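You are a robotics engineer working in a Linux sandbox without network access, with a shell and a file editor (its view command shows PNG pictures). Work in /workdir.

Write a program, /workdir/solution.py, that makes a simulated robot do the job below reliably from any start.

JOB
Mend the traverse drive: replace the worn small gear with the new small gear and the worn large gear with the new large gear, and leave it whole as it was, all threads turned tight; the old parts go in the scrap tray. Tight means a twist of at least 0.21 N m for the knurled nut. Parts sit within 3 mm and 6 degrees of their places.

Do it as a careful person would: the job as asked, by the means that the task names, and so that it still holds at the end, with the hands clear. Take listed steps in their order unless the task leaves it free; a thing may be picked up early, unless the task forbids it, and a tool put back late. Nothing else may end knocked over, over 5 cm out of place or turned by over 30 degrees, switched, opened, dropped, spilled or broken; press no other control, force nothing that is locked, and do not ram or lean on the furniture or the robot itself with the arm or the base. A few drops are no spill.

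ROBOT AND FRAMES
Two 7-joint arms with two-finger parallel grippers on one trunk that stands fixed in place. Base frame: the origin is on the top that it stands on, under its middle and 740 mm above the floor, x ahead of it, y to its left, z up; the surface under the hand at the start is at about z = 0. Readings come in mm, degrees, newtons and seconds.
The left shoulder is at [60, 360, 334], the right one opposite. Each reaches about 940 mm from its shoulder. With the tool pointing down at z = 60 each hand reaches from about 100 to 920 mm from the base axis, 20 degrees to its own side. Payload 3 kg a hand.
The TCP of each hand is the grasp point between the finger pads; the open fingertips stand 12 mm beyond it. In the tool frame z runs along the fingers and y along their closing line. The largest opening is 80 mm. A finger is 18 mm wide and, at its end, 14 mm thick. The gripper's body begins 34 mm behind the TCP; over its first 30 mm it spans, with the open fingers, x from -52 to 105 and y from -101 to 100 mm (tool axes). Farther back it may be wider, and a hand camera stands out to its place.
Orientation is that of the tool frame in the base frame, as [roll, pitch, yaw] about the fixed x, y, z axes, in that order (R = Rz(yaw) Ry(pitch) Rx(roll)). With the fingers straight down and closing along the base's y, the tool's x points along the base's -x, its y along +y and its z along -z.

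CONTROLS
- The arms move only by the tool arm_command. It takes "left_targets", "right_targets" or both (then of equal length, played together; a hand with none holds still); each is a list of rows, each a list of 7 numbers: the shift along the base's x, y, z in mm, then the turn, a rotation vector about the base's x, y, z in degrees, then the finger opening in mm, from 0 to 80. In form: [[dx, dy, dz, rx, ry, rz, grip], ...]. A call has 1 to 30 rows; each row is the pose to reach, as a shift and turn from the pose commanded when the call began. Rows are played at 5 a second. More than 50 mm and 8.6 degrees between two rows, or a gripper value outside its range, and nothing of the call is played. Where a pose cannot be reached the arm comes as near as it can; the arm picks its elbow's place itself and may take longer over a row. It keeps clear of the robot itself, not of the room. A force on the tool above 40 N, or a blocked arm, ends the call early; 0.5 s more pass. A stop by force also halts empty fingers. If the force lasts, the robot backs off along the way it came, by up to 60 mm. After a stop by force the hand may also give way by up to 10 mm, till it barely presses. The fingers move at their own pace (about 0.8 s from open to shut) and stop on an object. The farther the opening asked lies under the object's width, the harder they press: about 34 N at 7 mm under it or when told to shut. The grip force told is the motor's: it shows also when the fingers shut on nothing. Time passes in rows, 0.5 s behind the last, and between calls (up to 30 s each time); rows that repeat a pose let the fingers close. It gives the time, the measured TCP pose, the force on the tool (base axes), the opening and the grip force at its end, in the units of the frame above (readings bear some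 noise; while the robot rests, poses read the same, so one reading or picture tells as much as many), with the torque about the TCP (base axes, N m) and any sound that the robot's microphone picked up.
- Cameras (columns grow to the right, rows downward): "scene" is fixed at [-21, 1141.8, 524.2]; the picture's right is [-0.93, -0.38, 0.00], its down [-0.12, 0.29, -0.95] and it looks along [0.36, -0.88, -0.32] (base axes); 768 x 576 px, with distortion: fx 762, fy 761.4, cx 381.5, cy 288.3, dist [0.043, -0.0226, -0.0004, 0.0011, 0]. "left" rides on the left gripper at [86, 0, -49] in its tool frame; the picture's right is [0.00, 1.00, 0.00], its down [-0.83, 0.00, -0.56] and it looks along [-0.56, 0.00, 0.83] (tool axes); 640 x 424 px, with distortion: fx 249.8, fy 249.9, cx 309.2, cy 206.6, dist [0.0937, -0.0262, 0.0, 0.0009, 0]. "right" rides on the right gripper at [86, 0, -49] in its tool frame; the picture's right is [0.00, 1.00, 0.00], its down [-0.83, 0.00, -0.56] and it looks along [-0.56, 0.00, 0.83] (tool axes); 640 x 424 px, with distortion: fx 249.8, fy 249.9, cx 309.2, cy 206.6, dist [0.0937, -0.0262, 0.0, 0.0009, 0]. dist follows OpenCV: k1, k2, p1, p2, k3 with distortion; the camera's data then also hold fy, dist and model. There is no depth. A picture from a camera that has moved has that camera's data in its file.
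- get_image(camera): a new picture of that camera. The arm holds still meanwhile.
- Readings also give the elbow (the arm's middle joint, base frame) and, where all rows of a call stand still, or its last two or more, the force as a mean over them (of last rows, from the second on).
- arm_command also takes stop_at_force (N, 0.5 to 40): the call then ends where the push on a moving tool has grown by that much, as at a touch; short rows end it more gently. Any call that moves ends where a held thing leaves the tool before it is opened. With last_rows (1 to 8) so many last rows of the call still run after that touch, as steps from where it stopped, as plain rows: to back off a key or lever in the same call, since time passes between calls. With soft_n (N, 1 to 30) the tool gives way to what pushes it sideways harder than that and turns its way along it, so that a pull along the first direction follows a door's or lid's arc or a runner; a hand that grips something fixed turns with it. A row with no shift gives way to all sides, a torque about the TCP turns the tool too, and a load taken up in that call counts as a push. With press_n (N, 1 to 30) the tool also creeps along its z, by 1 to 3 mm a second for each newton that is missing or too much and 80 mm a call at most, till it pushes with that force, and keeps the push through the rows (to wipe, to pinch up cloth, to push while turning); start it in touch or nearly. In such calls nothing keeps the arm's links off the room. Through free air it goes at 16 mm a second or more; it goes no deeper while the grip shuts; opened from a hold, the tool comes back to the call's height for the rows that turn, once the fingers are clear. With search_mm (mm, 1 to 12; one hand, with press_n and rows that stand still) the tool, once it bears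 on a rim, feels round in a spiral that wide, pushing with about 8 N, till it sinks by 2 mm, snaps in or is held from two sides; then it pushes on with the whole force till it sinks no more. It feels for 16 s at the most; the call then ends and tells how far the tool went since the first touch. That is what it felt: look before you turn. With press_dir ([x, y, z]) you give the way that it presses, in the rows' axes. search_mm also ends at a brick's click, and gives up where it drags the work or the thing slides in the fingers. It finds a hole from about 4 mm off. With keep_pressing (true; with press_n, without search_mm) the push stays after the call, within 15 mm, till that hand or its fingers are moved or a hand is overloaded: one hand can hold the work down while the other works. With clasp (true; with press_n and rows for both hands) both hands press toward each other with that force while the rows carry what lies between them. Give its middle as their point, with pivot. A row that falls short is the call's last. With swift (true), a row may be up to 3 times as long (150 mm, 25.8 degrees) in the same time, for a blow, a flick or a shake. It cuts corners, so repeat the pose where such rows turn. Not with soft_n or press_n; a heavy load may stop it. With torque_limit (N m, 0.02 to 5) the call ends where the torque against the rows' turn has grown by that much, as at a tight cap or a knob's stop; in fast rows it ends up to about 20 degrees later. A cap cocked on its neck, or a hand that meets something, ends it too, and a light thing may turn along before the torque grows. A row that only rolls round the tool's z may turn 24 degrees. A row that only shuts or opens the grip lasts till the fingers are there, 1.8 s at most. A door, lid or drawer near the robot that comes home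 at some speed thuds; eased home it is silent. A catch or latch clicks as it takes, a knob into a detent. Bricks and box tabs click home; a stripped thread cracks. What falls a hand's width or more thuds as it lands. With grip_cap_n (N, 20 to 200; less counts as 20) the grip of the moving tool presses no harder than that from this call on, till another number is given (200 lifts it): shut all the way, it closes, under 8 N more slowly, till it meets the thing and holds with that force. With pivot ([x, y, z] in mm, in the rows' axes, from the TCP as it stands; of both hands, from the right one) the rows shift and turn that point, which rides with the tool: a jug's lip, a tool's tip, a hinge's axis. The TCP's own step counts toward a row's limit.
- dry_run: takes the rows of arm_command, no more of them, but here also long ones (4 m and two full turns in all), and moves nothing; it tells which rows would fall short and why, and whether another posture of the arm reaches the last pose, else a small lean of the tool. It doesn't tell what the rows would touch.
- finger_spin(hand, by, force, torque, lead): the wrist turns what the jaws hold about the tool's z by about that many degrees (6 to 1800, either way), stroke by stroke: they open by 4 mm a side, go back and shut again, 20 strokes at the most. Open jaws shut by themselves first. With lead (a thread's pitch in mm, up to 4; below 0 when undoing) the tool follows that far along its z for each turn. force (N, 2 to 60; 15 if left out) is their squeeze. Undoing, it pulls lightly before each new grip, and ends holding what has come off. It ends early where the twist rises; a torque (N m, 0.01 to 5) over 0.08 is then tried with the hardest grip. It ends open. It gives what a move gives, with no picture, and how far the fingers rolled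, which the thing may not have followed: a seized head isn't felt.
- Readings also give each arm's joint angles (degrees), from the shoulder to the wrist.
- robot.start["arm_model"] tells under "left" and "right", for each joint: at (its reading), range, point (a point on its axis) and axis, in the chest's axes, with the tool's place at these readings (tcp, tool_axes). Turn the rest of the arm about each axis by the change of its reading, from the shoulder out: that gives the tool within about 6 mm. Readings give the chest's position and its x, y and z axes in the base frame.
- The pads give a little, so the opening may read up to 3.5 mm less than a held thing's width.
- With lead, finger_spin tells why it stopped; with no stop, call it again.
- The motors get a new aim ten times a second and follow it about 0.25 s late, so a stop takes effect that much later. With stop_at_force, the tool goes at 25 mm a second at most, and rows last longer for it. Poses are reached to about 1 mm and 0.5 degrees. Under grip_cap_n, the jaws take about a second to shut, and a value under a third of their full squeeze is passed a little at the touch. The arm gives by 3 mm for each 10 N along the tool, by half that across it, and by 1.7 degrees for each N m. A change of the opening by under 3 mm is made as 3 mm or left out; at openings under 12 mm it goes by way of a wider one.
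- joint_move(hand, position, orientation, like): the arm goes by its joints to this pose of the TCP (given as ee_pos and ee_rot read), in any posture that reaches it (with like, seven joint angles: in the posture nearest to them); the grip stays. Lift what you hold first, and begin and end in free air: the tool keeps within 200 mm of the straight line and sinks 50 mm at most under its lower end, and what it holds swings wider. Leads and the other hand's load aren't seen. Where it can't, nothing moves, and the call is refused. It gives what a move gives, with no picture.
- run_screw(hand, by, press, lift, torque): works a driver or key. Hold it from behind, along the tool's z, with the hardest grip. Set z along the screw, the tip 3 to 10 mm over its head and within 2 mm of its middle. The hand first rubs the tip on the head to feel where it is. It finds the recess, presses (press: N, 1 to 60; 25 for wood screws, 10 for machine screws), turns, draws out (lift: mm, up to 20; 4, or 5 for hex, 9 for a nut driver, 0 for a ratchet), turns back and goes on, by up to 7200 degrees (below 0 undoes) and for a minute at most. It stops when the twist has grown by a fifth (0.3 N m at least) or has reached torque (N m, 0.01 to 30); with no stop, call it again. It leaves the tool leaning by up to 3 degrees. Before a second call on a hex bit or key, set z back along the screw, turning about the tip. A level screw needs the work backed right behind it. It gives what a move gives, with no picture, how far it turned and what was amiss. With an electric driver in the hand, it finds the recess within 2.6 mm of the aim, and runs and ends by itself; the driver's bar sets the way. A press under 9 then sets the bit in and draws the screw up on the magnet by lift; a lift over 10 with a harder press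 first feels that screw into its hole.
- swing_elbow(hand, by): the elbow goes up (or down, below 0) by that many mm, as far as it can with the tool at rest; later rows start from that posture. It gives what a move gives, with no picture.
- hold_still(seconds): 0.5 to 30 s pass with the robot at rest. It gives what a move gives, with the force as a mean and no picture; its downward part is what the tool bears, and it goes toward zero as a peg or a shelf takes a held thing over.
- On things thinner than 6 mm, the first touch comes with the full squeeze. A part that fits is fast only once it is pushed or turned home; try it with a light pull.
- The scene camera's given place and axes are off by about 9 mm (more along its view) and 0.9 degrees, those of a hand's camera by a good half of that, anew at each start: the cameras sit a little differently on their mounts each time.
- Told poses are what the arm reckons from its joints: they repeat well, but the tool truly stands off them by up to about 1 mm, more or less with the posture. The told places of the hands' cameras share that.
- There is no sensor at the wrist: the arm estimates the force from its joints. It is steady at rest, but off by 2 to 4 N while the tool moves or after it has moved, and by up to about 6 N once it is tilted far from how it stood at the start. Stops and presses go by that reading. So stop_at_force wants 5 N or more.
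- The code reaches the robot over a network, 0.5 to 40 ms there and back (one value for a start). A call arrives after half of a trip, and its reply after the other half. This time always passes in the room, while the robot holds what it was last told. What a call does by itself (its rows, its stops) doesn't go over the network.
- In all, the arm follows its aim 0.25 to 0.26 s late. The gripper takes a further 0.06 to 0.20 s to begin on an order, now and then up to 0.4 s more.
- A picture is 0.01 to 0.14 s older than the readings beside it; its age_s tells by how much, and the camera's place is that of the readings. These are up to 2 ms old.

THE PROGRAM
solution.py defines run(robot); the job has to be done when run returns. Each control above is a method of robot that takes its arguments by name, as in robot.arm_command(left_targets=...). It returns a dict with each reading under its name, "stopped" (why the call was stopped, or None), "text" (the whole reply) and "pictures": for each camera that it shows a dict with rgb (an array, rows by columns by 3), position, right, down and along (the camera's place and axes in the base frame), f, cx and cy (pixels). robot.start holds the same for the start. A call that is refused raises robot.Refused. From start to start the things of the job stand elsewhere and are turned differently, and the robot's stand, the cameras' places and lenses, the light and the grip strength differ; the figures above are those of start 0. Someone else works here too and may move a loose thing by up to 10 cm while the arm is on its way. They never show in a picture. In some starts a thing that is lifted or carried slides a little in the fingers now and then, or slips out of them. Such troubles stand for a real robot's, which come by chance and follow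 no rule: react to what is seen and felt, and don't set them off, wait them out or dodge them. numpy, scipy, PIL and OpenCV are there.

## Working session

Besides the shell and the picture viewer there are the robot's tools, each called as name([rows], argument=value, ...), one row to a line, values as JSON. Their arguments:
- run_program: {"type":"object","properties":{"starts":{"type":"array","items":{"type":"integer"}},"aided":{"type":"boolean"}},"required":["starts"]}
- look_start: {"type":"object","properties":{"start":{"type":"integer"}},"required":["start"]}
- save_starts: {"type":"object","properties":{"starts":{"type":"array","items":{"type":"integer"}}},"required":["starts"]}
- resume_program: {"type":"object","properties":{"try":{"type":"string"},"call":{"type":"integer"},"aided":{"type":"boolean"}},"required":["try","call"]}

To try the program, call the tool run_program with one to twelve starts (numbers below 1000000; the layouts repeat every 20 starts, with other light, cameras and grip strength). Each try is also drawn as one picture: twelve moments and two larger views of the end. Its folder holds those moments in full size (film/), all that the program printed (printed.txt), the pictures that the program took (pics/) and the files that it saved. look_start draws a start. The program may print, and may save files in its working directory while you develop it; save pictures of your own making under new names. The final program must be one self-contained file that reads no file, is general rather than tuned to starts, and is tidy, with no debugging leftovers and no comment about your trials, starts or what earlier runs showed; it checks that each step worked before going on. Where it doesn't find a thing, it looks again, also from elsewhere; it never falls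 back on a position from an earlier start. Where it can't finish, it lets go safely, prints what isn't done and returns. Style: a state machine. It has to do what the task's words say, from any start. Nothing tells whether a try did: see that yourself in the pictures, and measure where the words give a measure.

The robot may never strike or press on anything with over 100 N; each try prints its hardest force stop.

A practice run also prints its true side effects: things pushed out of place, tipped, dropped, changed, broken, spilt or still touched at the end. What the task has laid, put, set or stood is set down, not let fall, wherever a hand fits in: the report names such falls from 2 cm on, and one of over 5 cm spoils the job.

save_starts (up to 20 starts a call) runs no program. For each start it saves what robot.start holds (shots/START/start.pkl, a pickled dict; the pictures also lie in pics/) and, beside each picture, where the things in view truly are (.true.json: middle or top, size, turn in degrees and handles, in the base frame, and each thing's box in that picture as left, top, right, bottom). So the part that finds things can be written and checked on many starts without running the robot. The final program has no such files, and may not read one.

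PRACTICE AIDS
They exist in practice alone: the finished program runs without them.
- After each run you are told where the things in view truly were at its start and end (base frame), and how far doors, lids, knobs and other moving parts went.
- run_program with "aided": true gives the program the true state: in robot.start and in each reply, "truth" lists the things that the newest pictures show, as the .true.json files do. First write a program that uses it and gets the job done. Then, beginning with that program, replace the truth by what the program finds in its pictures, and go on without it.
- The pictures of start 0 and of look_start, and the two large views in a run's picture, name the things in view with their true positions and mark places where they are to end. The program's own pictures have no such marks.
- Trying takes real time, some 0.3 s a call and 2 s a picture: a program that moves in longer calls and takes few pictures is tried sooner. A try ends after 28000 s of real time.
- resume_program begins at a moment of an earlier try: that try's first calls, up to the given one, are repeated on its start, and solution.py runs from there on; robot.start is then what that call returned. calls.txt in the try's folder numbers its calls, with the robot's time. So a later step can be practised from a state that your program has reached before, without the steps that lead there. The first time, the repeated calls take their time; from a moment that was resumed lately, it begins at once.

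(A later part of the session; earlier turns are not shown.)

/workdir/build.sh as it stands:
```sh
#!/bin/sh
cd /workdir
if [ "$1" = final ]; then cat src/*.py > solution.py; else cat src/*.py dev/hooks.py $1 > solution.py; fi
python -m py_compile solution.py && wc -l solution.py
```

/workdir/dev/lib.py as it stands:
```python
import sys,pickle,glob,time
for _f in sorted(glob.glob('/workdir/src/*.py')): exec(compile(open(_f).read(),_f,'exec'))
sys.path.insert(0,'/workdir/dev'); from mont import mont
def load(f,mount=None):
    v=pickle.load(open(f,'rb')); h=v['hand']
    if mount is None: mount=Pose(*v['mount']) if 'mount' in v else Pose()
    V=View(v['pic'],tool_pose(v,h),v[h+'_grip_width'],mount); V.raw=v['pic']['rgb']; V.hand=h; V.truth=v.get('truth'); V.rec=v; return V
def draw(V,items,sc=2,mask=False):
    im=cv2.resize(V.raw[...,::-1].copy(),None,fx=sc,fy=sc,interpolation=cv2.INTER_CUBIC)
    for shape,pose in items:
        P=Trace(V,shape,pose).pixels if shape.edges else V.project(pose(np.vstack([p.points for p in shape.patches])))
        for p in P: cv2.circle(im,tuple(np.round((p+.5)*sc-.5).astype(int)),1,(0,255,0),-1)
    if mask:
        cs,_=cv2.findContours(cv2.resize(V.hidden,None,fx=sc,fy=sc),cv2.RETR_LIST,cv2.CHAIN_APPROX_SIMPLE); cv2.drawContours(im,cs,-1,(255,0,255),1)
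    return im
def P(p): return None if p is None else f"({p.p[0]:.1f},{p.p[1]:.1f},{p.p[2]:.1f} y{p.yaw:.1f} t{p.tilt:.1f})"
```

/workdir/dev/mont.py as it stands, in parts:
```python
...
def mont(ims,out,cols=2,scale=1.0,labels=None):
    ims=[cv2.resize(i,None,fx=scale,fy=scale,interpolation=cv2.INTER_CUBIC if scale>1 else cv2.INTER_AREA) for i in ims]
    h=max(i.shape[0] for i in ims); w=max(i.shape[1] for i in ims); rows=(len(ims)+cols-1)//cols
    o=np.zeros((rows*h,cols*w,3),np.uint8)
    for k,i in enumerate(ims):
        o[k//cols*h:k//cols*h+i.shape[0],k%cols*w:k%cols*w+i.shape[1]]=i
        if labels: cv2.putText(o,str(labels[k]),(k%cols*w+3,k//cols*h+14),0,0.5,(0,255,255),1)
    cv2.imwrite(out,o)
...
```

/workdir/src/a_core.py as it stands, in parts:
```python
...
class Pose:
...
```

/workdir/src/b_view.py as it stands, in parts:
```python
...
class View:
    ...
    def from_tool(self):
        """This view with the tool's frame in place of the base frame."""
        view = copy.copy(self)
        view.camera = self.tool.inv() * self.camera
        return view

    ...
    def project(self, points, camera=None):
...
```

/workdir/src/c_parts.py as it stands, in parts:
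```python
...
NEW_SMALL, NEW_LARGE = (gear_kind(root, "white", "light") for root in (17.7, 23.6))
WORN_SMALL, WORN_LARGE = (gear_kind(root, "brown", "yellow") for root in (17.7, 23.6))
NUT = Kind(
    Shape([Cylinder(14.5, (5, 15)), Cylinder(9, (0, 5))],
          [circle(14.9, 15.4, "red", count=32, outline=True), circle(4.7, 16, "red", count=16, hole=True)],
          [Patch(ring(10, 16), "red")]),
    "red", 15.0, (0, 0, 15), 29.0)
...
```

run_program(starts=[40,42,44], aided=true)

```text
start 40: the program ran to its end; ended at 1210 s after 439 calls; force stops 0; side effects: none; picture: runs/015_start40/film.png
truly, at the start (base frame, mm): brass pinion middle [270.0, 116.0, 30.0], turned -90.0 degrees; small gear middle [376.0, 230.0, 12.0], turned 133.0 degrees; large gear middle [364.0, 324.0, 24.0], turned 175.0 degrees; shaft bridge middle [270.0, 70.0, 57.0], turned -90.0 degrees; knurled nut middle [270.0, 164.0, 59.0], turned -90.0 degrees; knurled nut middle [270.0, -24.0, 59.0], turned -90.0 degrees; worn small gear middle [270.0, 82.0, 30.0], turned -90.0 degrees; worn large gear middle [270.0, 35.0, 30.0], turned -90.0 degrees; leaflet middle [619.0, -70.0, 133.0], turned -105.0 degrees; spares board middle [280.0, 330.0, 12.0], turned -103.0 degrees
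truly, at the end (base frame, mm): brass pinion middle [270.0, 116.0, 30.0], turned -95.0 degrees; small gear middle [270.0, 82.0, 30.0], turned 79.0 degrees; large gear middle [270.0, 35.0, 30.0], turned -111.0 degrees; shaft bridge middle [270.0, 70.0, 57.0], turned -90.0 degrees; knurled nut middle [270.0, 164.0, 60.0], turned 35.0 degrees; knurled nut middle [270.0, -24.0, 59.0], turned -72.0 degrees; worn large gear middle [278.0, -239.0, 16.0], turned -56.0 degrees; dished disc middle [320.0, -997.0, 25.0], turned -90.0 degrees
SCRAP: the tray has moved
SCRAP: the tray has moved
SCRAP: the tray has moved
The drive is mended.

start 42: the program ran to its end; ended at 1079 s after 535 calls; force stops 0; side effects: td nut1 is still touched; picture: runs/015_start42/film.png
truly, at the start (base frame, mm): small gear middle [357.0, -59.0, 12.0], turned -141.0 degrees; large gear middle [284.0, 199.0, 18.0], turned -172.0 degrees; shaft bridge middle [270.0, -30.0, 57.0], turned -90.0 degrees; knurled nut middle [270.0, 64.0, 59.0], turned -90.0 degrees; knurled nut middle [270.0, -124.0, 59.0], turned -90.0 degrees; worn small gear middle [270.0, -18.0, 30.0], turned -90.0 degrees; worn large gear middle [270.0, -65.0, 30.0], turned -90.0 degrees; scrap tray top [320.0, -370.0, 4.0], turned -90.0 degrees; leaflet middle [552.0, -92.0, 133.0], turned -93.0 degrees; scrap tray middle [320.0, -370.0, 18.0], turned -90.0 degrees
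truly, at the end (base frame, mm): small gear middle [270.0, -18.0, 30.0], turned 128.0 degrees; large gear middle [270.0, -64.0, 30.0], turned 129.0 degrees; shaft bridge middle [270.0, -30.0, 57.0], turned -90.0 degrees; knurled nut middle [270.0, 64.0, 60.0], turned -162.0 degrees; knurled nut middle [400.0, -120.0, 94.0], turned -157.0 degrees; worn small gear middle [272.0, -339.0, 16.0], turned -90.0 degrees; worn large gear middle [333.0, -337.0, 16.0], turned -22.0 degrees; scrap tray top [320.0, -370.0, 4.0], turned -90.0 degrees; leaflet middle [552.0, -92.0, 133.0], turned -93.0 degrees; scrap tray middle [320.0, -370.0, 18.0], turned -90.0 degrees; spares board middle [274.0, 285.0, 12.0], turned -115.0 degrees
SCRAP: the tray has moved
SCRAP: the tray has moved
SCRAP: the tray has moved
PICK_UP: the new small gear is no longer where it was
START_NUT: no hand reaches the seat of the nut at the far end
START_NUT: no hand reaches the seat of the nut at the far end
START_NUT: no hand reaches the seat of the nut at the far end
START_NUT: no hand reaches the seat of the nut at the far end
START_NUT: no hand reaches the seat of the nut at the far end
START_NUT: no hand reaches the seat of the nut at the far end
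START_NUT: no hand reaches the seat of the nut at the far end
START_NUT: no hand reaches the seat of the nut at the far end
START_NUT: no hand reaches the seat of the nut at the far end
Not done: the nut at the far end is not mounted.

start 44: the program ran to its end; ended at 1210 s after 428 calls; force stops 0; side effects: none; picture: runs/015_start44/film.png
truly, at the start (base frame, mm): brass pinion middle [320.0, 66.0, 30.0], turned -90.0 degrees; small gear middle [249.0, 124.0, 12.0], turned -116.0 degrees; large gear middle [364.0, 432.0, 12.0], turned -37.0 degrees; shaft bridge middle [320.0, 20.0, 57.0], turned -90.0 degrees; knurled nut middle [320.0, 114.0, 59.0], turned -90.0 degrees; knurled nut middle [320.0, -74.0, 59.0], turned -90.0 degrees; worn small gear middle [320.0, 32.0, 30.0], turned -90.0 degrees; worn large gear middle [320.0, -14.0, 30.0], turned -90.0 degrees; leaflet middle [690.0, -2.0, 133.0], turned -94.0 degrees; scrap tray middle [370.0, -320.0, 18.0], turned -90.0 degrees
truly, at the end (base frame, mm): small gear middle [320.0, 32.0, 30.0], turned 7.0 degrees; large gear middle [320.0, -15.0, 30.0], turned 156.0 degrees; shaft bridge middle [321.0, 20.0, 57.0], turned -90.0 degrees; knurled nut middle [320.0, -74.0, 59.0], turned -10.0 degrees; worn small gear middle [421.0, -303.0, 16.0], turned -29.0 degrees; worn large gear middle [395.0, -351.0, 16.0], turned -85.0 degrees; scrap tray top [370.0, -320.0, 4.0], turned -90.0 degrees
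The drive is mended.
```

```bash
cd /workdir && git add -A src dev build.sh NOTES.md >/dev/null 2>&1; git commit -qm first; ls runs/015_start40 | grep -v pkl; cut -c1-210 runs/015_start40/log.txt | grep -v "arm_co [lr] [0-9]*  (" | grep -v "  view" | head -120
```

```text
calls.txt
film
film.png
log.txt
pics
printed.txt
solution.py
[0 c0] STATE SURVEY nut at the far end
[8 c4]    swing_ l 0 {'by': 200} (230.3,699.6,334.8 h200.1 t0.2) F [-1.8, 4.1, -0.8] w 80.0 q [-50, -30, -11, 147, -6, 62, -37] left hand out of reach, approached as far as the arm can: row 1
[16 c7]    swing_ r 0 {'by': 200} (230.5,-699.2,335.0 h160.1 t0.0) F [0.8, -0.6, 1.5] w 80.0 q [-46, -31, -15, 147, -9, 62, -35] right hand out of reach, approached as far as the arm can: row 1
[31 c17]    swing_ l 0 {'by': 200} (230.2,700.0,334.8 h199.9 t0.2) F [-0.5, 5.5, -1.1] w 80.0 q [-47, -30, -14, 147, -8, 62, -36] left hand out of reach, approached as far as the arm can: row 1
[37 c22]   bench (274.6,63.8,0.0 h0.0 t0.0) (330.4,-271.1,0.0 h0.0 t0.0) (285.9,318.8,0.0 h167.8 t0.0) (530.3,-44.2,0.0 h-15.7 t0.0) None None [([0.0, 0.0, 0.0], None), ([0.0, 0.0, 0.0], None)]
[37 c22] STATE CALIBRATE nut at the far end
[53 c34]   calib q 0.76
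[53 c34]   bench (269.6,69.7,0.0 h0.0 t0.0) (330.4,-271.1,0.0 h0.0 t0.0) (285.9,318.8,0.0 h167.8 t0.0) (530.3,-44.2,0.0 h-15.7 t0.0) None None [([0.0, 0.0, 0.0], None), ([-3.1, -2.6, -8.0], '(269.6,69.7,0.0 h0.
[53 c34] STATE CALIBRATE nut at the far end
[53 c35]   dry short right hand would fall short: row 5 (row 5: joint 2, 7 at its end (1 is at the shoulder); short by 32.0 mm and 97.0 degrees; another posture of the arm reaches t
[53 c36]   dry short right hand would fall short: row 5, 6, 7, 8, 9 (row 5: joint 7 at its end (1 is at the shoulder); short by 1.0 mm and 36.0 degrees; another posture of the arm r
[53 c37]   dry short right hand would fall short: row 9 (row 9: joint 2, 7 at its end (1 is at the shoulder); short by 1.0 mm and 101.0 degrees; another posture of the arm reaches t
[66 c41]    swing_ r 0 {'by': 200} (230.5,-699.8,335.0 h160.2 t0.2) F [0.4, -0.1, -0.3] w 80.0 q [-163, 74, 121, 142, -55, 95, 4] right hand out of reach, approached as far as the arm can: row 1
[80 c54]   calib q 0.82
[80 c54]   sight v1 [('(374.3,232.1,11.0 h-0.0 t0.5)', 0.96), ('(265.3,72.9,17.8 h-0.2 t6.8)', 0.43), ('(263.3,26.3,10.6 h3.0 t35.7)', 0.43)]
[80 c54]   sight v2 [('(374.3,223.8,10.4 h-0.0 t2.2)', 0.98), ('(265.4,117.3,17.6 h0.1 t6.9)', 0.43), ('(264.5,86.4,15.1 h0.5 t13.5)', 0.43)]
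[80 c54]   sight v3 [('(375.6,228.5,4.0 h-0.0 t0.7)', 1.0), ('(361.4,325.8,10.6 h0.2 t7.2)', 0.67)]
[80 c54]   sight v4 [('(375.5,215.1,9.5 h-0.0 t4.6)', 0.53), ('(264.8,129.3,15.3 h1.3 t7.9)', 0.49), ('(264.9,45.4,17.2 h0.4 t9.4)', 0.47)]
[80 c54]   sight v5 []
[80 c54]   sight v1 [('(384.2,229.5,7.0 h1.1 t23.6)', 0.64), ('(270.4,73.9,11.0 h-1.6 t27.8)', 0.48), ('(268.8,21.2,11.7 h1.9 t29.2)', 0.38)]
[80 c54]   sight v2 [('(370.2,235.6,7.0 h1.0 t25.2)', 0.67), ('(267.7,114.2,-0.6 h0.4 t10.1)', 0.35), ('(270.3,34.2,13.1 h0.0 t5.8)', 0.34)]
[80 c54]   sight v3 [('(364.2,323.2,13.3 h0.0 t1.3)', 1.0), ('(379.6,239.3,3.4 h-1.9 t28.1)', 0.67)]
[80 c54]   sight v4 [('(270.9,46.7,16.1 h-0.4 t10.0)', 0.42), ('(366.7,209.6,10.5 h-0.4 t24.6)', 0.41), ('(270.8,128.6,10.6 h1.5 t26.8)', 0.36)]
[80 c54]   sight v5 []
[80 c54]   bench (269.9,69.6,0.0 h-0.1 t0.0) (326.6,-270.5,0.0 h0.0 t0.0) (280.2,328.7,0.0 h166.7 t0.0) (527.6,-48.2,0.0 h-14.3 t0.0) (375.6,228.5,4.0 h-0.0 t0.7) (364.2,323.2,13.3 h0.0 t1.3) [([3.0, -3.2, -5.4
[80 c54] STATE UNSCREW nut at the far end
[90 c58]   fit v14 23 (269.9,69.6,0.0 h-0.1 t0.0) -> (270.0,69.5,0.0 h-0.1 t0.0) d [0.12, -0.06, 0.0] r [0.0, 0.0, -0.0] s 0.41
[90 c59]   fit v15 2 (269.8,-24.5,51.0 h-0.1 t0.0) -> (269.7,-24.5,51.2 h-0.1 t0.0) d [-0.09, 0.04, 0.2] r [0.0, 0.0, 0.0] s 0.94
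[90 c59]   fit v15 2 (269.8,-24.5,55.0 h-0.1 t0.0) -> (269.7,-24.4,51.2 h-0.1 t0.0) d [-0.1, 0.06, -3.77] r [0.0, 0.0, 0.0] s 0.94
[90 c59]   fit v15 2 (269.8,-24.5,59.0 h-0.1 t0.0) -> (269.7,-24.4,51.3 h-0.1 t0.0) d [-0.06, 0.07, -7.74] r [0.0, 0.0, 0.0] s 0.91
[93 c60]    arm_co l 12 {'stop_at_force': 8} (269.5,-24.1,66.4 h73.6 t0.1) F [-0.2, 3.8, 0.2] w 45.0 q [21, 19, 33, 147, -32, 19, -21]
[165 c64]    finger l 0 {'by': -1800, 'force': 30, 'torque': 1.0, 'lead': -1.25} (270.4,-23.8,69.7 h263.7 t0.8) F [-0.3, 4.4, -2.2] w 45.3 q [105, 19, -38, 146, 36, 22, 118] fingers rolled: -910.0 strokes: 6
[165 c65]   fit v16 2 (269.8,-24.5,51.2 h-0.1 t0.0) -> (270.2,-24.5,54.6 h-0.1 t0.0) d [0.38, 0.02, 3.35] r [0.0, 0.0, 0.0] s 0.72
[165 c65]   fit v16 2 (269.8,-24.5,54.7 h-0.1 t0.0) -> (270.1,-24.5,54.6 h-0.1 t0.0) d [0.36, 0.01, -0.13] r [0.0, 0.0, 0.0] s 0.69
[231 c69]    finger l 0 {'by': -1800, 'force': 30, 'torque': 1.0, 'lead': -1.25} (270.2,-24.2,72.5 h264.3 t0.4) F [-2.4, 3.3, -0.4] w 45.3 q [110, 20, -42, 146, 37, 22, 119] fingers rolled: -720.0 strokes: 5
[231 c70]   fit v17 2 (269.8,-24.5,54.6 h-0.1 t0.0) -> (270.1,-24.5,56.8 h-0.1 t0.0) d [0.29, 0.0, 2.29] r [0.0, 0.0, 0.0] s 0.74
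[231 c70]   fit v17 2 (269.8,-24.5,57.5 h-0.1 t0.0) -> (270.1,-24.5,56.8 h-0.1 t0.0) d [0.28, -0.0, -0.66] r [0.0, 0.0, 0.0] s 0.71
[281 c74]    finger l 0 {'by': -1800, 'force': 30, 'torque': 1.0, 'lead': -1.25} (270.4,-23.7,78.3 h264.2 t0.2) F [-0.2, 3.0, -3.4] w 29.4 q [112, 19, -44, 146, 36, 22, 119] fingers rolled: -540.0 strokes: 4 st
[285 c77] STATE PUT_ASIDE nut at the far end
[285 c78]   fit v18 2 (0.0,0.0,14.9 h264.2 t0.2) -> (-0.6,0.0,15.1 h264.2 t0.7) d [-0.56, -0.03, 0.23] r [-0.2, -0.4, -0.0] s 0.76
[285 c79]   dry short left hand would fall short: row 5, 6, 7, 8 (row 5: the arm would meet the robot's body; short by 7.0 mm and 107.0 degrees; another posture of the arm reaches th
[285 c80]   dry short left hand would fall short: row 5, 6, 7, 8, 9 (row 5: the arm would meet the robot's body; short by 0.0 mm and 121.0 degrees; another posture of the arm reaches
[285 c81]   dry short left hand would fall short: row 6, 7, 8, 9 (row 6: the arm would meet the robot's body; short by 0.0 mm and 105.0 degrees; another posture of the arm reaches th
[285 c82]   dry short left hand would fall short: row 5, 6, 7, 8 (row 5: the arm would meet the robot's body; short by 7.0 mm and 105.0 degrees; another posture of the arm reaches th
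[285 c83]   dry short left hand would fall short: row 5, 6, 7, 8, 9 (row 5: the arm would meet the robot's body; short by 0.0 mm and 121.0 degrees; another posture of the arm reaches
[285 c84]   dry short left hand would fall short: row 6, 7, 8, 9 (row 6: the arm would meet the robot's body; short by 0.0 mm and 103.0 degrees; another posture of the arm reaches th
[285 c85]   dry short left hand would fall short: row 5, 6, 7, 8 (row 5: the arm would meet the robot's body; short by 7.0 mm and 109.0 degrees; another posture of the arm reaches th
[285 c86]   dry short left hand would fall short: row 5, 6, 7, 8, 9 (row 5: the arm would meet the robot's body; short by 0.0 mm and 121.0 degrees; another posture of the arm reaches
[285 c87]   dry short left hand would fall short: row 6, 7, 8, 9 (row 6: the arm would meet the robot's body; short by 0.0 mm and 108.0 degrees; another posture of the arm reaches th
[285 c88]   dry short left hand would fall short: row 5, 6, 7, 8, 9 (row 5: the arm would meet the robot's body; short by 6.0 mm and 134.0 degrees; another posture of the arm reaches
[285 c89]   dry short left hand would fall short: row 5, 6, 7, 8, 9, 10 (row 5: the arm would meet the robot's body; short by 0.0 mm and 130.0 degrees; another posture of the arm rea
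[285 c90]   dry short left hand would fall short: row 6, 7, 8, 9, 10 (row 6: the arm would meet the robot's body; short by 0.0 mm and 135.0 degrees; another posture of the arm reache
[285 c91]   dry short left hand would fall short: row 5, 6, 7, 8 (row 5: joint 7 at its end (1 is at the shoulder); short by 8.0 mm and 104.0 degrees; another posture of the arm reac
[285 c92]   dry short left hand would fall short: row 5, 6, 7, 8, 9 (row 5: the arm would meet the robot's body; short by 0.0 mm and 121.0 degrees; another posture of the arm reaches
[285 c93]   dry short left hand would fall short: row 6, 7, 8, 9 (row 6: the arm would meet the robot's body; short by 0.0 mm and 100.0 degrees; another posture of the arm reaches th
[285 c94]   dry short left hand would fall short: row 5, 6, 7, 8 (row 5: the arm would meet the robot's body; short by 7.0 mm and 111.0 degrees; another posture of the arm reaches th
[285 c95]   dry short left hand would fall short: row 5, 6, 7, 8, 9 (row 5: the arm would meet the robot's body; short by 0.0 mm and 121.0 degrees; another posture of the arm reaches
[285 c96]   dry short left hand would fall short: row 6, 7, 8, 9 (row 6: the arm would meet the robot's body; short by 0.0 mm and 110.0 degrees; another posture of the arm reaches th
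[291 c99]   fit v19 2 (-0.6,0.0,15.1 h264.2 t0.7) -> (-1.2,-0.3,15.3 h264.2 t0.7) d [-0.67, -0.31, 0.2] r [-0.0, -0.1, -0.0] s 0.72
[296 c103]    arm_co l 10 {'stop_at_force': 6} (399.2,20.0,14.4 h179.9 t0.8) F [-1.0, 5.7, 0.3] w 29.1 q [79, 32, -27, 134, 45, 21, 11] stopped in row 10 (left hand): the force on the tool changed by as much as
[298 c104]    arm_co l 1 {'stop_at_force': 6} (399.1,20.1,14.4 h179.9 t0.8) F [-1.5, 5.9, 1.2] w 29.1 q [79, 32, -27, 134, 45, 21, 11] stopped in row 1 (left hand): the force on the tool changed by as much as w
[302 c108]   part (400.1,19.7,0.0 h0.0 t0.0)
[302 c108] STATE UNSCREW nut at the pinion's end
[311 c112]    swing_ l 0 {'by': 200} (230.8,699.5,334.9 h200.0 t0.2) F [-0.7, 4.6, -2.0] w 45.3 q [-46, -31, -15, 147, -9, 62, -35]
[320 c117]   fit v21 21 (269.6,69.7,0.0 h0.0 t0.0) -> (269.5,69.7,0.0 h0.0 t0.0) d [-0.06, -0.06, 0.0] r [0.0, 0.0, 0.0] s 0.67
[320 c118]   fit v22 2 (269.5,163.7,51.0 h0.0 t0.0) -> (269.5,163.7,50.7 h0.0 t0.0) d [-0.01, 0.05, -0.33] r [0.0, 0.0, 0.0] s 0.85
[320 c118]   fit v22 2 (269.5,163.7,55.0 h0.0 t0.0) -> (269.5,163.7,50.7 h0.0 t0.0) d [0.0, 0.04, -4.28] r [0.0, 0.0, 0.0] s 0.88
[320 c118]   fit v22 2 (269.5,163.7,59.0 h0.0 t0.0) -> (269.5,163.7,50.7 h0.0 t0.0) d [-0.0, 0.01, -8.3] r [0.0, 0.0, 0.0] s 0.85
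[326 c122]    arm_co r 12 {'stop_at_force': 8} (269.8,164.6,65.9 h-66.8 t0.3) F [1.0, 0.1, 1.3] w 45.0 q [11, 50, 56, 118, -60, 47, -6]
[396 c125]    finger r 0 {'by': -1800, 'force': 30, 'torque': 1.0, 'lead': -1.25} (269.8,163.7,69.3 h113.4 t0.3) F [1.2, -0.2, 1.2] w 45.0 q [10, 51, 58, 118, -61, 48, -186] fingers rolled: -900.0 strokes: 6
[396 c126]   fit v23 2 (269.5,163.7,50.7 h0.0 t0.0) -> (269.8,163.7,54.2 h0.0 t0.0) d [0.3, 0.08, 3.52] r [0.0, 0.0, 0.0] s 0.85
[396 c126]   fit v23 2 (269.5,163.7,54.3 h0.0 t0.0) -> (269.8,163.8,54.3 h0.0 t0.0) d [0.31, 0.09, -0.05] r [0.0, 0.0, 0.0] s 0.85
[474 c130]    finger r 0 {'by': -1800, 'force': 30, 'torque': 1.0, 'lead': -1.25} (269.7,164.0,71.9 h114.1 t0.4) F [0.8, -0.3, 0.4] w 45.0 q [12, 48, 56, 118, -58, 47, -189] fingers rolled: -900.0 strokes: 6
[474 c131]   fit v24 2 (269.5,163.7,54.3 h0.0 t0.0) -> (269.9,163.8,57.5 h0.0 t0.0) d [0.36, 0.1, 3.23] r [0.0, 0.0, 0.0] s 0.83
[474 c131]   fit v24 2 (269.5,163.7,56.9 h0.0 t0.0) -> (269.9,163.8,57.5 h0.0 t0.0) d [0.37, 0.11, 0.6] r [0.0, 0.0, 0.0] s 0.83
[522 c135]    finger r 0 {'by': -1800, 'force': 30, 'torque': 1.0, 'lead': -1.25} (269.9,163.4,79.1 h114.5 t0.5) F [-0.6, 0.5, 0.8] w 28.8 q [11, 46, 56, 119, -57, 46, -189] fingers rolled: -540.0 strokes: 4 st
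[526 c138] STATE PUT_ASIDE nut at the pinion's end
[526 c139]   fit v25 2 (0.0,-0.1,14.9 h114.5 t0.5) -> (-0.3,-0.1,14.8 h114.5 t0.5) d [-0.31, 0.07, -0.06] r [-0.2, -0.4, 0.0] s 0.84
[531 c142]   fit v26 2 (-0.3,-0.1,14.8 h114.5 t0.5) -> (-1.0,0.2,14.8 h114.5 t1.6) d [-0.72, 0.25, -0.06] r [-0.1, -1.1, -0.0] s 0.76
[536 c146]    arm_co r 10 {'stop_at_force': 6} (380.4,140.5,14.5 h29.7 t1.9) F [0.0, -1.0, -0.1] w 28.5 q [20, 47, 35, 112, -50, 35, -119] stopped in row 10 (right hand): the force on the tool changed by as muc
[537 c147]    arm_co r 1 {'stop_at_force': 6} (380.9,141.0,14.5 h30.1 t1.6) F [-0.3, -0.4, -0.1] w 28.5 q [20, 47, 36, 112, -50, 35, -120] stopped in row 1 (right hand): the force on the tool changed by as much
[541 c151]   part (380.5,140.5,0.0 h0.0 t0.0)
[541 c151] STATE PULL_OFF bridge
[544 c155]   fit v28 19 (269.6,69.7,0.0 h0.0 t0.0) -> (269.7,69.5,0.0 h0.0 t0.0) d [0.09, -0.17, 0.0] r [0.0, 0.0, 0.0] s 0.80
[548 c157]    arm_co r 12 {'stop_at_force': 8} (269.5,58.4,65.1 h0.1 t0.3) F [0.0, -0.7, 0.7] w 35.6 q [17, 25, 40, 140, -40, 25, -87]
[553 c160] STATE PUT_ASIDE bridge
[553 c161]   fit v29 7 (0.1,-11.6,21.1 h0.1 t0.3) -> (0.1,-11.4,21.1 h0.0 t0.2) d [-0.05, 0.14, 0.01] r [-0.1, 0.0, -0.1] s 0.98
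[556 c164]   fit v30 7 (0.1,-11.4,21.1 h0.0 t0.2) -> (0.2,-11.1,20.8 h-0.1 t0.3) d [0.08, 0.36, -0.28] r [-0.0, -0.1, -0.1] s 0.98
[561 c168]    arm_co r 10 {'stop_at_force': 6} (139.7,69.8,21.7 h-0.3 t0.4) F [0.8, 0.9, 0.2] w 19.8 q [37, 29, 32, 142, -53, 19, -61] stopped in row 10 (right hand): the force on the tool changed by as much as
[562 c169]    arm_co r 2 {'stop_at_force': 6} (139.8,69.2,21.5 h-0.3 t0.4) F [0.6, 1.1, 1.9] w 19.8 q [37, 29, 32, 142, -53, 19, -61] stopped in row 2 (right hand): the force on the tool changed by as much as w
[567 c173]   part (140.2,80.2,0.0 h-0.1 t0.0)
[567 c173] STATE PULL_OFF worn small gear
[571 c176]   fit v32 12 (269.6,69.7,0.0 h0.0 t0.0) -> (269.4,69.6,0.0 h-0.0 t0.0) d [-0.23, -0.17, 0.0] r [0.0, 0.0, -0.0] s 0.68
[577 c180]    arm_co r 12 {'stop_at_force': 8} (269.6,81.3,41.7 h255.2 t0.4) F [-1.5, -0.1, 1.2] w 35.6 q [38, 26, 21, 136, -27, 20, 8]
[582 c183] STATE SCRAP worn small gear
[582 c184]   fit v33 3 (-0.6,-0.1,23.9 h255.2 t0.4) -> (0.8,0.1,22.9 h255.2 t1.1) d [1.33, 0.21, -1.03] r [0.1, 1.2, -0.0] s 0.41
[582 c184]   fit v33 3 (-0.6,-0.1,23.9 h255.2 t0.4) -> (0.8,0.1,22.9 h255.2 t1.1) d [1.33, 0.21, -1.03] r [0.1, 1.2, -0.0] s 0.41
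[582 c184]   fit v33 3 (-5.5,-0.1,23.3 h254.9 t12.2) -> (-4.8,0.2,25.0 h255.1 t7.4) d [0.76, 0.29, 1.74] r [0.1, 4.8, 0.0] s 0.24
[582 c184]   fit v33 3 (4.4,-0.1,23.5 h254.9 t11.8) -> (5.1,-0.1,21.8 h255.1 t6.8) d [0.63, 0.03, -1.74] r [0.1, -5.0, 0.0] s 0.40
[582 c184]   fit v33 3 (-10.6,-0.1,21.4 h253.8 t25.2) -> (-9.6,0.0,23.0 h253.9 t23.7) d [1.03, 0.13, 1.61] r [-0.0, 1.5, 0.0] s 0.12
[582 c184]   fit v33 3 (9.6,-0.1,21.9 h253.8 t24.8) -> (10.1,-0.1,23.0 h254.2 t20.8) d [0.5, 0.05, 1.12] r [0.0, -4.0, 0.0] s 0.05
[582 c184]   fit v33 3 (-15.8,-0.1,17.9 h251.0 t40.2) -> (-16.5,-0.3,16.9 h251.4 t38.7) d [-0.67, -0.16, -1.06] r [-0.1, 1.5, 0.0] s 0.09
[582 c184]   fit v33 3 (14.9,-0.1,18.7 h251.0 t39.8) -> (14.9,-0.1,18.7 h251.0 t39.8) d [0.0, 0.0, 0.0] r [0.0, 0.0, 0.0] s 0.00
[586 c187]   fit v34 3 (0.8,0.1,22.9 h255.2 t1.1) -> (0.5,0.3,23.0 h255.2 t1.3) d [-0.22, 0.2, 0.1] r [-0.1, 0.2, 0.0] s 0.46
[586 c187]   fit v34 3 (0.8,0.1,22.9 h255.2 t1.1) -> (0.5,0.3,23.0 h255.2 t1.3) d [-0.22, 0.2, 0.1] r [-0.1, 0.2, 0.0] s 0.46
[586 c187]   fit v34 3 (-4.0,0.1,22.5 h255.0 t11.0) -> (-3.3,0.3,24.4 h255.2 t4.3) d [0.75, 0.24, 1.9] r [0.0, 6.7, 0.0] s 0.30
[586 c187]   fit v34 3 (5.5,0.1,22.2 h254.8 t13.0) -> (5.0,0.0,22.1 h255.1 t8.3) d [-0.5, -0.04, -0.14] r [-0.0, -4.8, 0.0] s 0.37
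[586 c187]   fit v34 3 (-9.0,0.1,21.1 h253.9 t24.0) -> (-9.3,0.2,22.8 h254.1 t21.9) d [-0.32, 0.08, 1.79] r [0.0, 2.0, -0.0] s 0.14
[586 c187]   fit v34 3 (10.4,0.1,20.4 h253.6 t26.0) -> (11.6,0.2,22.0 h254.2 t21.4) d [1.26, 0.14, 1.62] r [0.1, -4.6, 0.0] s 0.12
[586 c187]   fit v34 3 (-14.1,0.1,18.0 h251.3 t39.0) -> (-12.6,-0.1,19.0 h251.5 t38.4) d [1.47, -0.2, 0.99] r [-0.1, 0.6, -0.0] s 0.13
[586 c187]   fit v34 3 (15.3,0.1,17.0 h250.7 t41.0) -> (15.3,0.1,17.0 h250.7 t41.0) d [0.0, 0.0, 0.0] r [0.0, 0.0, 0.0] s 0.00
[586 c187] PRINT SCRAP: the tray has moved
[586 c187] STATE RECOVER worn small gear
[589 c188] STATE SCRAP worn small gear
[589 c189]   fit v35 3 (0.5,0.3,23.0 h255.2 t1.3) -> (1.3,0.2,22.6 h255.2 t2.1) d [0.76, -0.11, -0.33] r [-0.2, 0.9, -0.0] s 0.45
[589 c189]   fit v35 3 (0.5,0.3,23.0 h255.2 t1.3) -> (1.3,0.2,22.6 h255.2 t2.1) d [0.76, -0.11, -0.33] r [-0.2, 0.9, -0.0] s 0.45
[589 c189]   fit v35 3 (-4.2,0.3,22.6 h255.0 t10.8) -> (-2.1,0.2,24.2 h255.2 t0.4) d [2.11, -0.07, 1.65] r [-0.1, 10.4, 0.0] s 0.46
[589 c189]   fit v35 3 (5.3,0.3,22.4 h254.8 t13.2) -> (4.2,0.0,21.6 h255.1 t5.1) d [-1.13, -0.24, -0.75] r [-0.2, -8.2, -0.0] s 0.44
[589 c189]   fit v35 3 (-9.2,0.3,21.1 h253.9 t23.8) -> (-8.1,0.1,22.0 h254.2 t22.0) d [1.16, -0.14, 1.0] r [-0.1, 1.8, -0.0] s 0.15
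[589 c189]   fit v35 3 (10.2,0.3,20.6 h253.6 t26.2) -> (13.5,0.7,21.3 h254.2 t22.0) d [3.27, 0.46, 0.67] r [0.1, -4.2, 0.0] s 0.18bash: git: command not found
```

View /workdir/runs/015_start40/film.png

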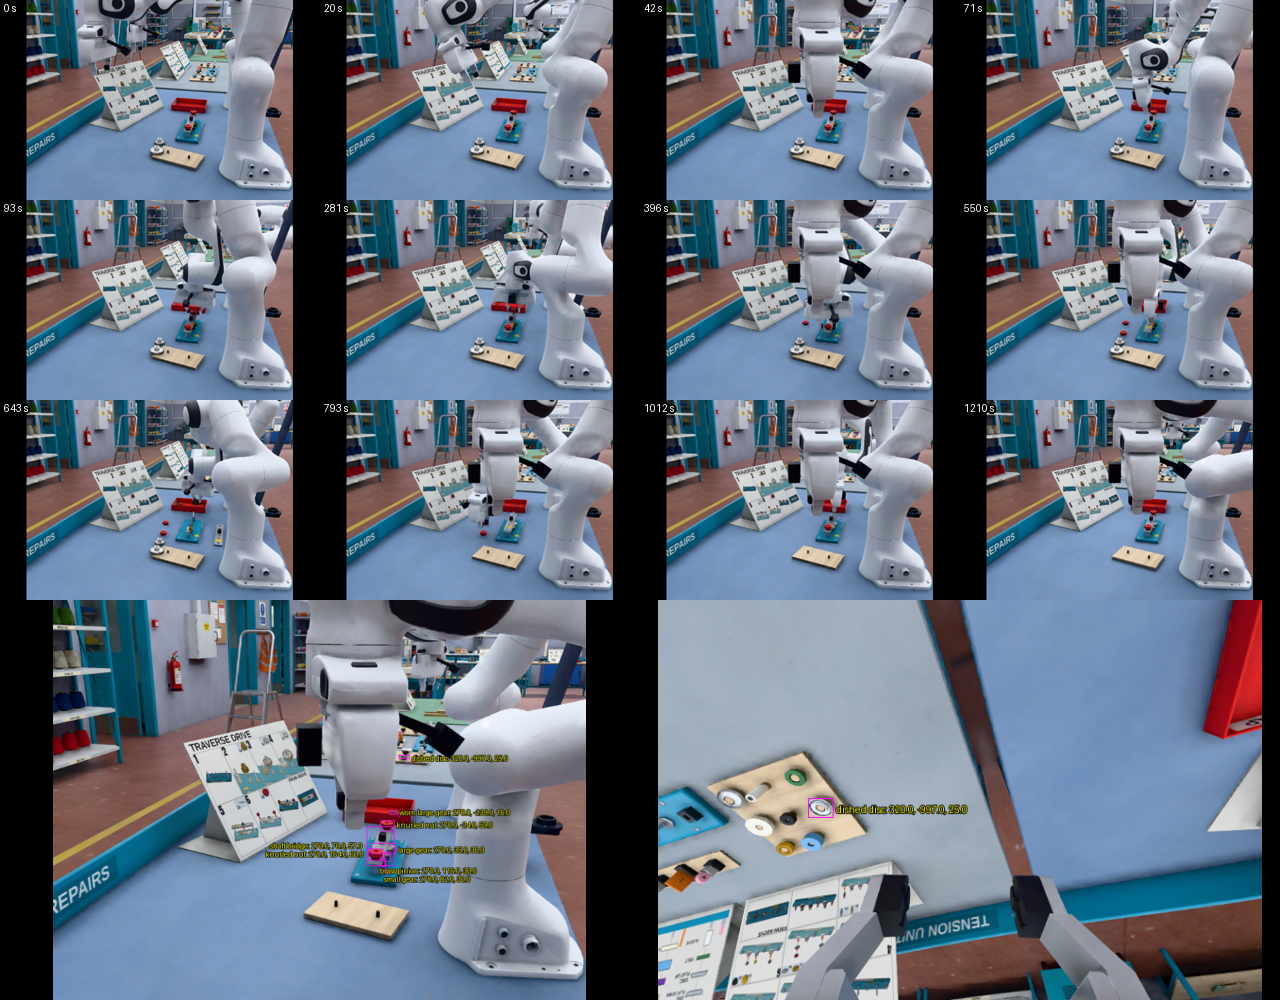

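```bash
cd /workdir && cat > dev/q.sh <<'E'
#!/bin/sh
# q.sh log from to : compact joints
sed -n "$2,$3p" $1 | grep -E "STATE|PRINT| q \[" | sed -E 's/ F \[[^]]*\]//; s/ w [0-9.]+//; s/arm_co //; s/\.[0-9]//g; s/, /,/g' | cut -c1-${4:-120}
E
chmod +x dev/q.sh; dev/q.sh runs/015_start40/log.txt 1 62; grep -n "STATE START_NUT" runs/015_start42/log.txt | head -3; grep -A3 -B6 "STATE START_NUT nut at the far" runs/015_start42/log.txt | head -12 | cut -c1-260
```

```text
[0 c0] STATE SURVEY nut at the far end
[2 c1]    l 2  (550,371,334 h180 t0) q [-1,-9,0,129,0,60,-1]
[4 c2]    l 8  (410,400,335 h180 t0) q [-4,-35,-2,151,-1,63,-5]
[7 c3]    l 11  (229,699,334 h200 t0) q [-28,-35,-31,147,-19,65,-26]
[8 c4]    swing_ l 0 {'by': 200} (230,699,334 h200 t0) q [-50,-30,-11,147,-6,62,-37] left hand out of reach,approached a
[12 c5]    r 15  (409,-400,334 h180 t0) q [10,-36,-15,151,-10,64,2]
[14 c6]    r 11  (229,-699,335 h160 t0) q [-15,-41,-42,146,-28,69,-19]
[16 c7]    swing_ r 0 {'by': 200} (230,-699,335 h160 t0) q [-46,-31,-15,147,-9,62,-35] right hand out of reach,approache
[19 c8]    l 11  (410,399,334 h180 t0) q [-26,-37,17,151,12,64,-17]
[20 c9]    l 6  (379,329,305 h180 t30) q [-24,-20,26,139,8,89,-4]
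[23 c11]    l 9  (379,60,304 h180 t30) q [-12,-3,47,123,19,84,28]
[25 c13]    l 6  (430,130,305 h179 t0) q [-14,-24,43,141,19,58,16]
[27 c15]    l 11  (409,400,334 h180 t0) q [-22,-36,14,151,9,64,-14]
[30 c16]    l 11  (229,700,334 h200 t0) q [-47,-30,-14,147,-8,62,-36]
[31 c17]    swing_ l 0 {'by': 200} (230,700,334 h199 t0) q [-47,-30,-14,147,-8,62,-36] left hand out of reach,approached
[34 c18]    r 11  (410,-400,335 h180 t0) q [-20,-36,13,151,8,64,-13]
[35 c19]    r 6  (379,-240,305 h180 t30) q [-14,-18,28,137,13,88,6]
[37 c21]    r 5  (430,-179,305 h179 t0) q [-10,-26,35,145,17,58,12]
[37 c22] STATE CALIBRATE nut at the far end
[45 c24]    r 12  (285,119,131 h188 t10) q [13,26,49,126,-17,42,66]
[47 c27]    r 5  (287,10,133 h188 t9) q [-7,11,62,145,-4,36,50]
[50 c30]    r 13  (272,76,167 h-81 t10) q [-3,23,69,131,-33,54,-8]
[53 c33]    r 14  (262,61,148 h8 t10) q [-17,31,80,142,-62,44,-77]
[53 c34] STATE CALIBRATE nut at the far end
[60 c38]    r 30  (392,-347,334 h201 t0) q [-120,59,132,151,-39,81,17]
[62 c39]    r 4  (410,-399,335 h180 t0) q [-127,56,130,148,-40,79,28]
[65 c40]    r 12  (229,-699,334 h160 t0) q [-160,79,121,141,-58,99,6]
[66 c41]    swing_ r 0 {'by': 200} (230,-699,335 h160 t0) q [-163,74,121,142,-55,95,4] right hand out of reach,approache
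[68 c42]    l 11  (410,399,335 h179 t0) q [-22,-36,14,151,9,64,-15]
[71 c44]    l 12  (280,125,133 h180 t10) q [-1,-16,51,163,33,38,19]
[73 c47]    l 5  (281,14,132 h180 t10) q [-6,3,60,150,9,33,47]
[76 c50]    l 14  (270,57,168 h91 t9) q [5,-15,54,155,11,42,-40]
[80 c53]    l 14  (257,69,147 h0 t10) q [25,-15,36,168,0,19,-119]
557:[805 c364] STATE START_NUT nut at the pinion's end
681:[1073 c452] STATE START_NUT nut at the far end
694:[1076 c462] STATE START_NUT nut at the far end
[1073 c452]   fit v82 2 (-2.5,0.1,14.3 h180.1 t12.1) -> (-1.5,0.1,15.9 h180.1 t6.3) d [1.06, 0.05, 1.57] r [-0.1, 5.8, 0.0] s 0.39
[1073 c452]   fit v82 2 (3.5,0.1,14.1 h180.1 t11.9) -> (2.6,-0.0,12.5 h180.1 t7.0) d [-0.94, -0.07, -1.59] r [0.0, -4.9, 0.0] s 0.24
[1073 c452]   fit v82 2 (-5.7,0.1,13.4 h180.0 t25.1) -> (-4.6,0.2,16.6 h180.0 t25.7) d [1.06, 0.14, 3.24] r [0.0, -0.6, -0.0] s 0.09
[1073 c452]   fit v82 2 (6.6,0.1,12.9 h180.2 t24.9) -> (6.6,0.1,12.9 h180.2 t24.9) d [0.0, 0.0, 0.0] r [0.0, 0.0, 0.0] s 0.00
[1073 c452]   fit v82 2 (-8.9,0.1,11.4 h179.9 t40.1) -> (-8.3,0.0,12.4 h179.9 t41.2) d [0.6, -0.04, 0.95] r [-0.0, -1.1, -0.0] s 0.06
[1073 c452]   fit v82 2 (9.7,0.1,10.8 h180.2 t39.9) -> (9.7,0.1,10.8 h180.2 t39.9) d [0.0, 0.0, 0.0] r [0.0, 0.0, 0.0] s 0.00
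[1073 c452] STATE START_NUT nut at the far end
[1073 c453]   dry short left hand would fall short: row 8, 9 (row 8: the arm would meet the robot's body; short by 1.0 mm and 76.0 degrees; another posture of the arm reaches the last 
[1073 c454]   dry short left hand would fall short: row 9, 10 (row 9: the arm would meet the robot's body; short by 1.0 mm and 76.0 degrees; another posture of the arm reaches the last
[1073 c455]   dry short left hand would fall short: row 9, 10 (row 9: the arm would meet the robot's body; short by 1.0 mm and 76.0 degrees; another posture of the arm reaches the last
--
[1073 c459]   dry short left hand would fall short: row 9 (row 9: the arm would meet the robot's body; short by 1.0 mm and 86.0 degrees; another posture of the arm reaches the last pos
```

```bash
cd /workdir && dev/q.sh runs/015_start42/log.txt 630 690 | tail -14; grep -m1 "c453" runs/015_start42/log.txt; tail -5 runs/015_start42/calls.txt | cut -c1-300; grep -c . runs/015_start42/calls.txt; for s in 40 42 44; do echo == $s; grep -E "PRINT|press_n|finger|STATE (SEAT|START)" runs/015_start$s/log.txt | sed -E 's/ F \[[^]]*\]//; s/, /,/g; s/\{.by.: (-?[0-9]+)[^}]*\}/\1/' | awk -F'[][ ]' '$2>600' | cut -c1-220 | uniq | head -24; done
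```

```text
[1057 c436] STATE FIND nut at the far end
[1058 c437]    l 1  (397,-119,61 h180 t15) q [9,47,45,109,-26,48,67]
[1059 c439]    l 5  (402,-119,107 h180 t10) q [7,40,47,112,-28,48,70]
[1059 c440] STATE PICK_UP nut at the far end
[1062 c441]    l 1  (403,-120,106 h180 t10) q [8,40,47,112,-28,48,70]
[1063 c443]    l 6  (401,-120,58 h180 t1) q [15,41,38,114,-38,38,79]
[1064 c445]    l 2  (398,-120,59 h179 t0) q [16,40,37,116,-40,37,80]
[1065 c446]    l 2  (399,-120,58 h180 t0) q [17,40,36,115,-40,37,81]
[1066 c447]    l 2  (398,-120,58 h179 t0) q [17,40,37,115,-40,37,80]
[1069 c448]    l 11 {'stop_at_force': 8} (400,-119,14 h180 t0) q [19,45,33,113,-44,34,83]
[1070 c449]    l 1  (399,-119,14 h180 t0) q [19,45,33,113,-44,34,83]
[1071 c450]    l 2  (399,-119,14 h180 t0) q [19,45,33,113,-44,34,83]
[1073 c451]    l 7  (400,-119,44 h180 t0) q [17,42,36,115,-41,36,81]
[1073 c452] STATE START_NUT nut at the far end
[1073 c453]   dry short left hand would fall short: row 8, 9 (row 8: the arm would meet the robot's body; short by 1.0 mm and 76.0 degrees; another posture of the arm reaches the last 
531 1079.1 s dry_run
532 1079.1 s dry_run
533 1079.2 s dry_run
534 1079.2 s dry_run
535 1079.2 s dry_run
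535
== 40
[682 c260] STATE SEAT new small gear
[698 c272] PRINT seated new small gear 0.74555404484272 [-0.05105049 -0.02027648  0.14270154]
[722 c288] STATE SEAT new large gear
[739 c297]    arm_co r 2 {'press_n': 10,'search_mm': 4} (269.7,35.6,59.1 h-45.3 t5.3) w 18.0 q [16,24,40,141,-47,28,-35] the right tool went since the first touch: [0.6,-0.8,-6.4] stopped in row 2 (right hand): it sank a
[747 c299]    arm_co r 2 {'press_n': 10,'search_mm': 4} (269.9,35.3,42.4 h-45.0 t4.0) w 18.0 q [18,27,37,141,-50,26,-34] the right tool went since the first touch: [0.4,-0.5,-16.4] stopped in row 2 (right hand): it sank 
[752 c304] PRINT seated new large gear 0.6836639307439327 [ 0.04023425 -0.37948621  0.41238539]
[772 c320] STATE SEAT bridge
[785 c331] PRINT seated bridge 0.8881443877151047 [-0.15130518 -0.03690582  0.09546862]
[802 c347] STATE START_NUT nut at the pinion's end
[816 c356]    arm_co r 24 {'press_n': 5} (270.4,164.1,73.5 h202.9 t0.2) w 29.1 q [47,29,19,123,-18,30,58]
[896 c369]    finger r 0 1080 (269.9,164.4,69.1 h112.4 t0.8) w 44.3 q [94,31,-25,122,24,32,118] fingers rolled: 1080.0 strokes: 7
[960 c374]    finger r 0 1080 (269.8,164.4,66.5 h112.3 t0.4) w 44.3 q [94,31,-24,122,25,30,118] fingers rolled: 900.0 strokes: 6
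[984 c379]    finger r 0 1080 (269.8,164.1,66.5 h-72.9 t0.0) w 44.3 q [60,28,6,123,-6,28,-34] fingers rolled: 2.0 strokes: 2 stopped: the twist at the wrist rose to the torque asked for
[1004 c397] STATE START_NUT nut at the far end
[1020 c406]    arm_co r 24 {'press_n': 5} (270.0,-24.1,72.9 h192.9 t0.1) w 28.2 q [66,9,-7,156,5,14,40]
[1112 c424]    finger l 0 1080 (270.2,-24.0,70.3 h252.9 t0.2) w 45.9 q [-8,34,60,143,-60,34,-183] fingers rolled: 1080.0 strokes: 7
[1195 c429]    finger l 0 1080 (270.2,-24.1,66.4 h-49.7 t0.4) w 45.0 q [0,28,53,144,-52,28,-131] fingers rolled: 861.0 strokes: 8 stopped: the twist at the wrist rose to the torque asked for
[1210 c438] PRINT The drive is mended.
== 42
[615 c217] PRINT SCRAP: the tray has moved
[620 c222] PRINT SCRAP: the tray has moved
[625 c227] PRINT SCRAP: the tray has moved
[650 c249] PRINT PICK_UP: the new small gear is no longer where it was
[677 c272] STATE SEAT new small gear
[693 c281]    arm_co l 2 {'press_n': 10,'search_mm': 4} (270.7,-17.1,60.1 h59.8 t4.6) w 18.0 q [-26,65,73,142,-85,56,-9] the left tool went since the first touch: [1.7,2.4,-14.7] stopped in row 2 (left hand): it sank and
[699 c283]    arm_co l 2 {'press_n': 10,'search_mm': 4} (269.9,-18.1,41.9 h59.9 t2.4) w 18.0 q [-22,64,70,141,-86,56,-7] the left tool went since the first touch: [-0.7,-0.6,-15.9] stopped in row 2 (left hand): it sank a
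[704 c288] PRINT seated new small gear 0.6819451437331736 [-0.49403156  0.18594749  0.30945074]
[739 c309] STATE SEAT new large gear
[752 c320] PRINT seated new large gear 0.7444831951019856 [ 0.16984982 -0.07159022  0.23085444]
[776 c337] STATE SEAT bridge
[788 c348] PRINT seated bridge 0.8887934931666379 [-0.29760693  0.12854969  0.02557456]
[805 c364] STATE START_NUT nut at the pinion's end
[830 c376]    arm_co r 2 {'press_n': 8,'search_mm': 3} (269.7,63.7,75.1 h18.0 t1.1) w 27.9 q [-1,36,58,137,-59,36,-93] the right tool went since the first touch: [0.0,0.0,0.0]
[836 c377]    arm_co r 24 {'press_n': 5} (270.3,64.0,74.6 h198.2 t0.4) w 27.9 q [30,20,29,140,-25,23,63]
[918 c391]    finger r 0 1080 (269.9,64.5,68.0 h108.0 t0.4) w 45.6 q [91,20,-24,141,23,21,119] fingers rolled: 1080.0 strokes: 7
[985 c396]    finger r 0 1080 (270.2,63.9,66.2 h107.5 t0.3) w 45.3 q [93,21,-26,140,24,22,118] fingers rolled: 900.0 strokes: 6
[1011 c401]    finger r 0 1080 (270.2,65.6,65.6 h-89.3 t0.2) w 45.3 q [58,18,4,141,-4,20,-23] fingers rolled: 11.0 strokes: 2 stopped: the twist at the wrist rose to the torque asked for
[1073 c452] STATE START_NUT nut at the far end
[1073 c461] PRINT START_NUT: no hand reaches the seat of the nut at the far end
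[1076 c462] STATE START_NUT nut at the far end
[1076 c471] PRINT START_NUT: no hand reaches the seat of the nut at the far end
[1076 c471] STATE START_NUT nut at the far end
[1076 c480] PRINT START_NUT: no hand reaches the seat of the nut at the far end
== 44
[640 c233] STATE SEAT new small gear
[655 c242]    arm_co r 12 {'press_n': 4} (320.4,32.0,48.1 h-75.3 t3.2) w 17.8 q [9,29,39,139,-44,21,-18]
[660 c247] PRINT seated new small gear 0.6639441214885908 [-0.2582279  -0.20877805 -0.04345901]
[688 c268] STATE SEAT new large gear
[704 c277]    arm_co l 12 {'press_n': 4} (320.4,-14.7,42.4 h74.7 t2.5) w 18.9 q [13,27,33,142,-44,18,-18]
[710 c282] PRINT seated new large gear 0.6551665084866377 [-0.06324656 -0.01145613  0.13931383]
[728 c298] STATE SEAT bridge
[738 c307] PRINT seated bridge 0.8885327054070677 [ 0.2974226  -0.28729971 -0.22505933]
[754 c322] STATE START_NUT nut at the pinion's end
[771 c331]    arm_co l 24 {'press_n': 5} (320.8,114.1,73.5 h-18.6 t0.9) w 28.2 q [-34,20,64,158,-58,21,-113]
[874 c352]    finger r 0 1080 (319.7,114.4,69.1 h135.2 t0.7) w 45.3 q [-59,-47,121,123,62,46,65] fingers rolled: 1050.0 strokes: 7
[949 c357]    finger r 0 1080 (320.1,114.5,65.7 h115.3 t0.5) w 45.3 q [-58,-48,121,123,63,46,85] fingers rolled: 920.0 strokes: 6
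[978 c362]    finger r 0 1080 (320.2,114.5,65.8 h269.4 t0.1) w 45.3 q [-94,-28,157,127,22,28,-43] fingers rolled: 21.0 strokes: 2 stopped: the twist at the wrist rose to the torque asked for
[1010 c384] STATE START_NUT nut at the far end
[1024 c396]    arm_co l 24 {'press_n': 5} (320.0,-73.4,72.8 h-14.0 t0.6) w 29.3 q [-97,-22,159,135,18,24,-147]
[1103 c411]    finger l 0 1080 (320.6,-73.6,68.2 h-55.0 t0.6) w 44.2 q [-77,-28,141,133,38,28,-202] fingers rolled: 1030.0 strokes: 7
[1173 c416]    finger l 0 1080 (320.1,-73.4,65.1 h-43.0 t0.6) w 44.2 q [-89,-25,151,134,27,26,-183] fingers rolled: 900.0 strokes: 6
[1200 c421]    finger l 0 1080 (320.5,-73.9,66.2 h61.2 t0.1) w 45.3 q [-67,-35,130,131,50,34,-94] fingers rolled: 64.0 strokes: 3 stopped: the twist at the wrist rose to the torque asked for
[1210 c427] PRINT The drive is mended.
```

```bash
cd /workdir && cat > dev/t5.py <<'E'
exec(open('/workdir/dev/lib.py').read())
K={'new small gear':NEW_SMALL,'new large gear':NEW_LARGE,'worn small gear':WORN_SMALL,'worn large gear':WORN_LARGE}
ims=[];lab=[]
for s in(40,42,44):
    seen=set()
    for f in sorted(glob.glob(f'/workdir/runs/015_start{s}/v*.pkl')):
        r=pickle.load(open(f,'rb'))
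        if not r['part'] or r['part']=='bridge' or r['part'] in seen or r['part'] in('worn large gear',"nut at the pinion's end"): continue
        seen.add(r['part']); V=load(f); k=K.get(r['part'],NUT); H=Pose(*r['hold'])
        W=V.from_tool(); W.raw=np.clip(V.raw*1.6,0,255).astype(np.uint8)
        c=(W.project(H([0,0,13 if k is not NUT else 10]))+.5)*3
        ims.append(cv2.getRectSubPix(draw(W,[(k.shape,H)],3,True),(440,440),tuple(map(float,c)))); lab.append(f"{s} {f[-8:-4]} {r['part']}")
mont(ims,'/workdir/pics/m.png',4,1,lab)
E
python dev/t5.py
```

```text
(no output)
```

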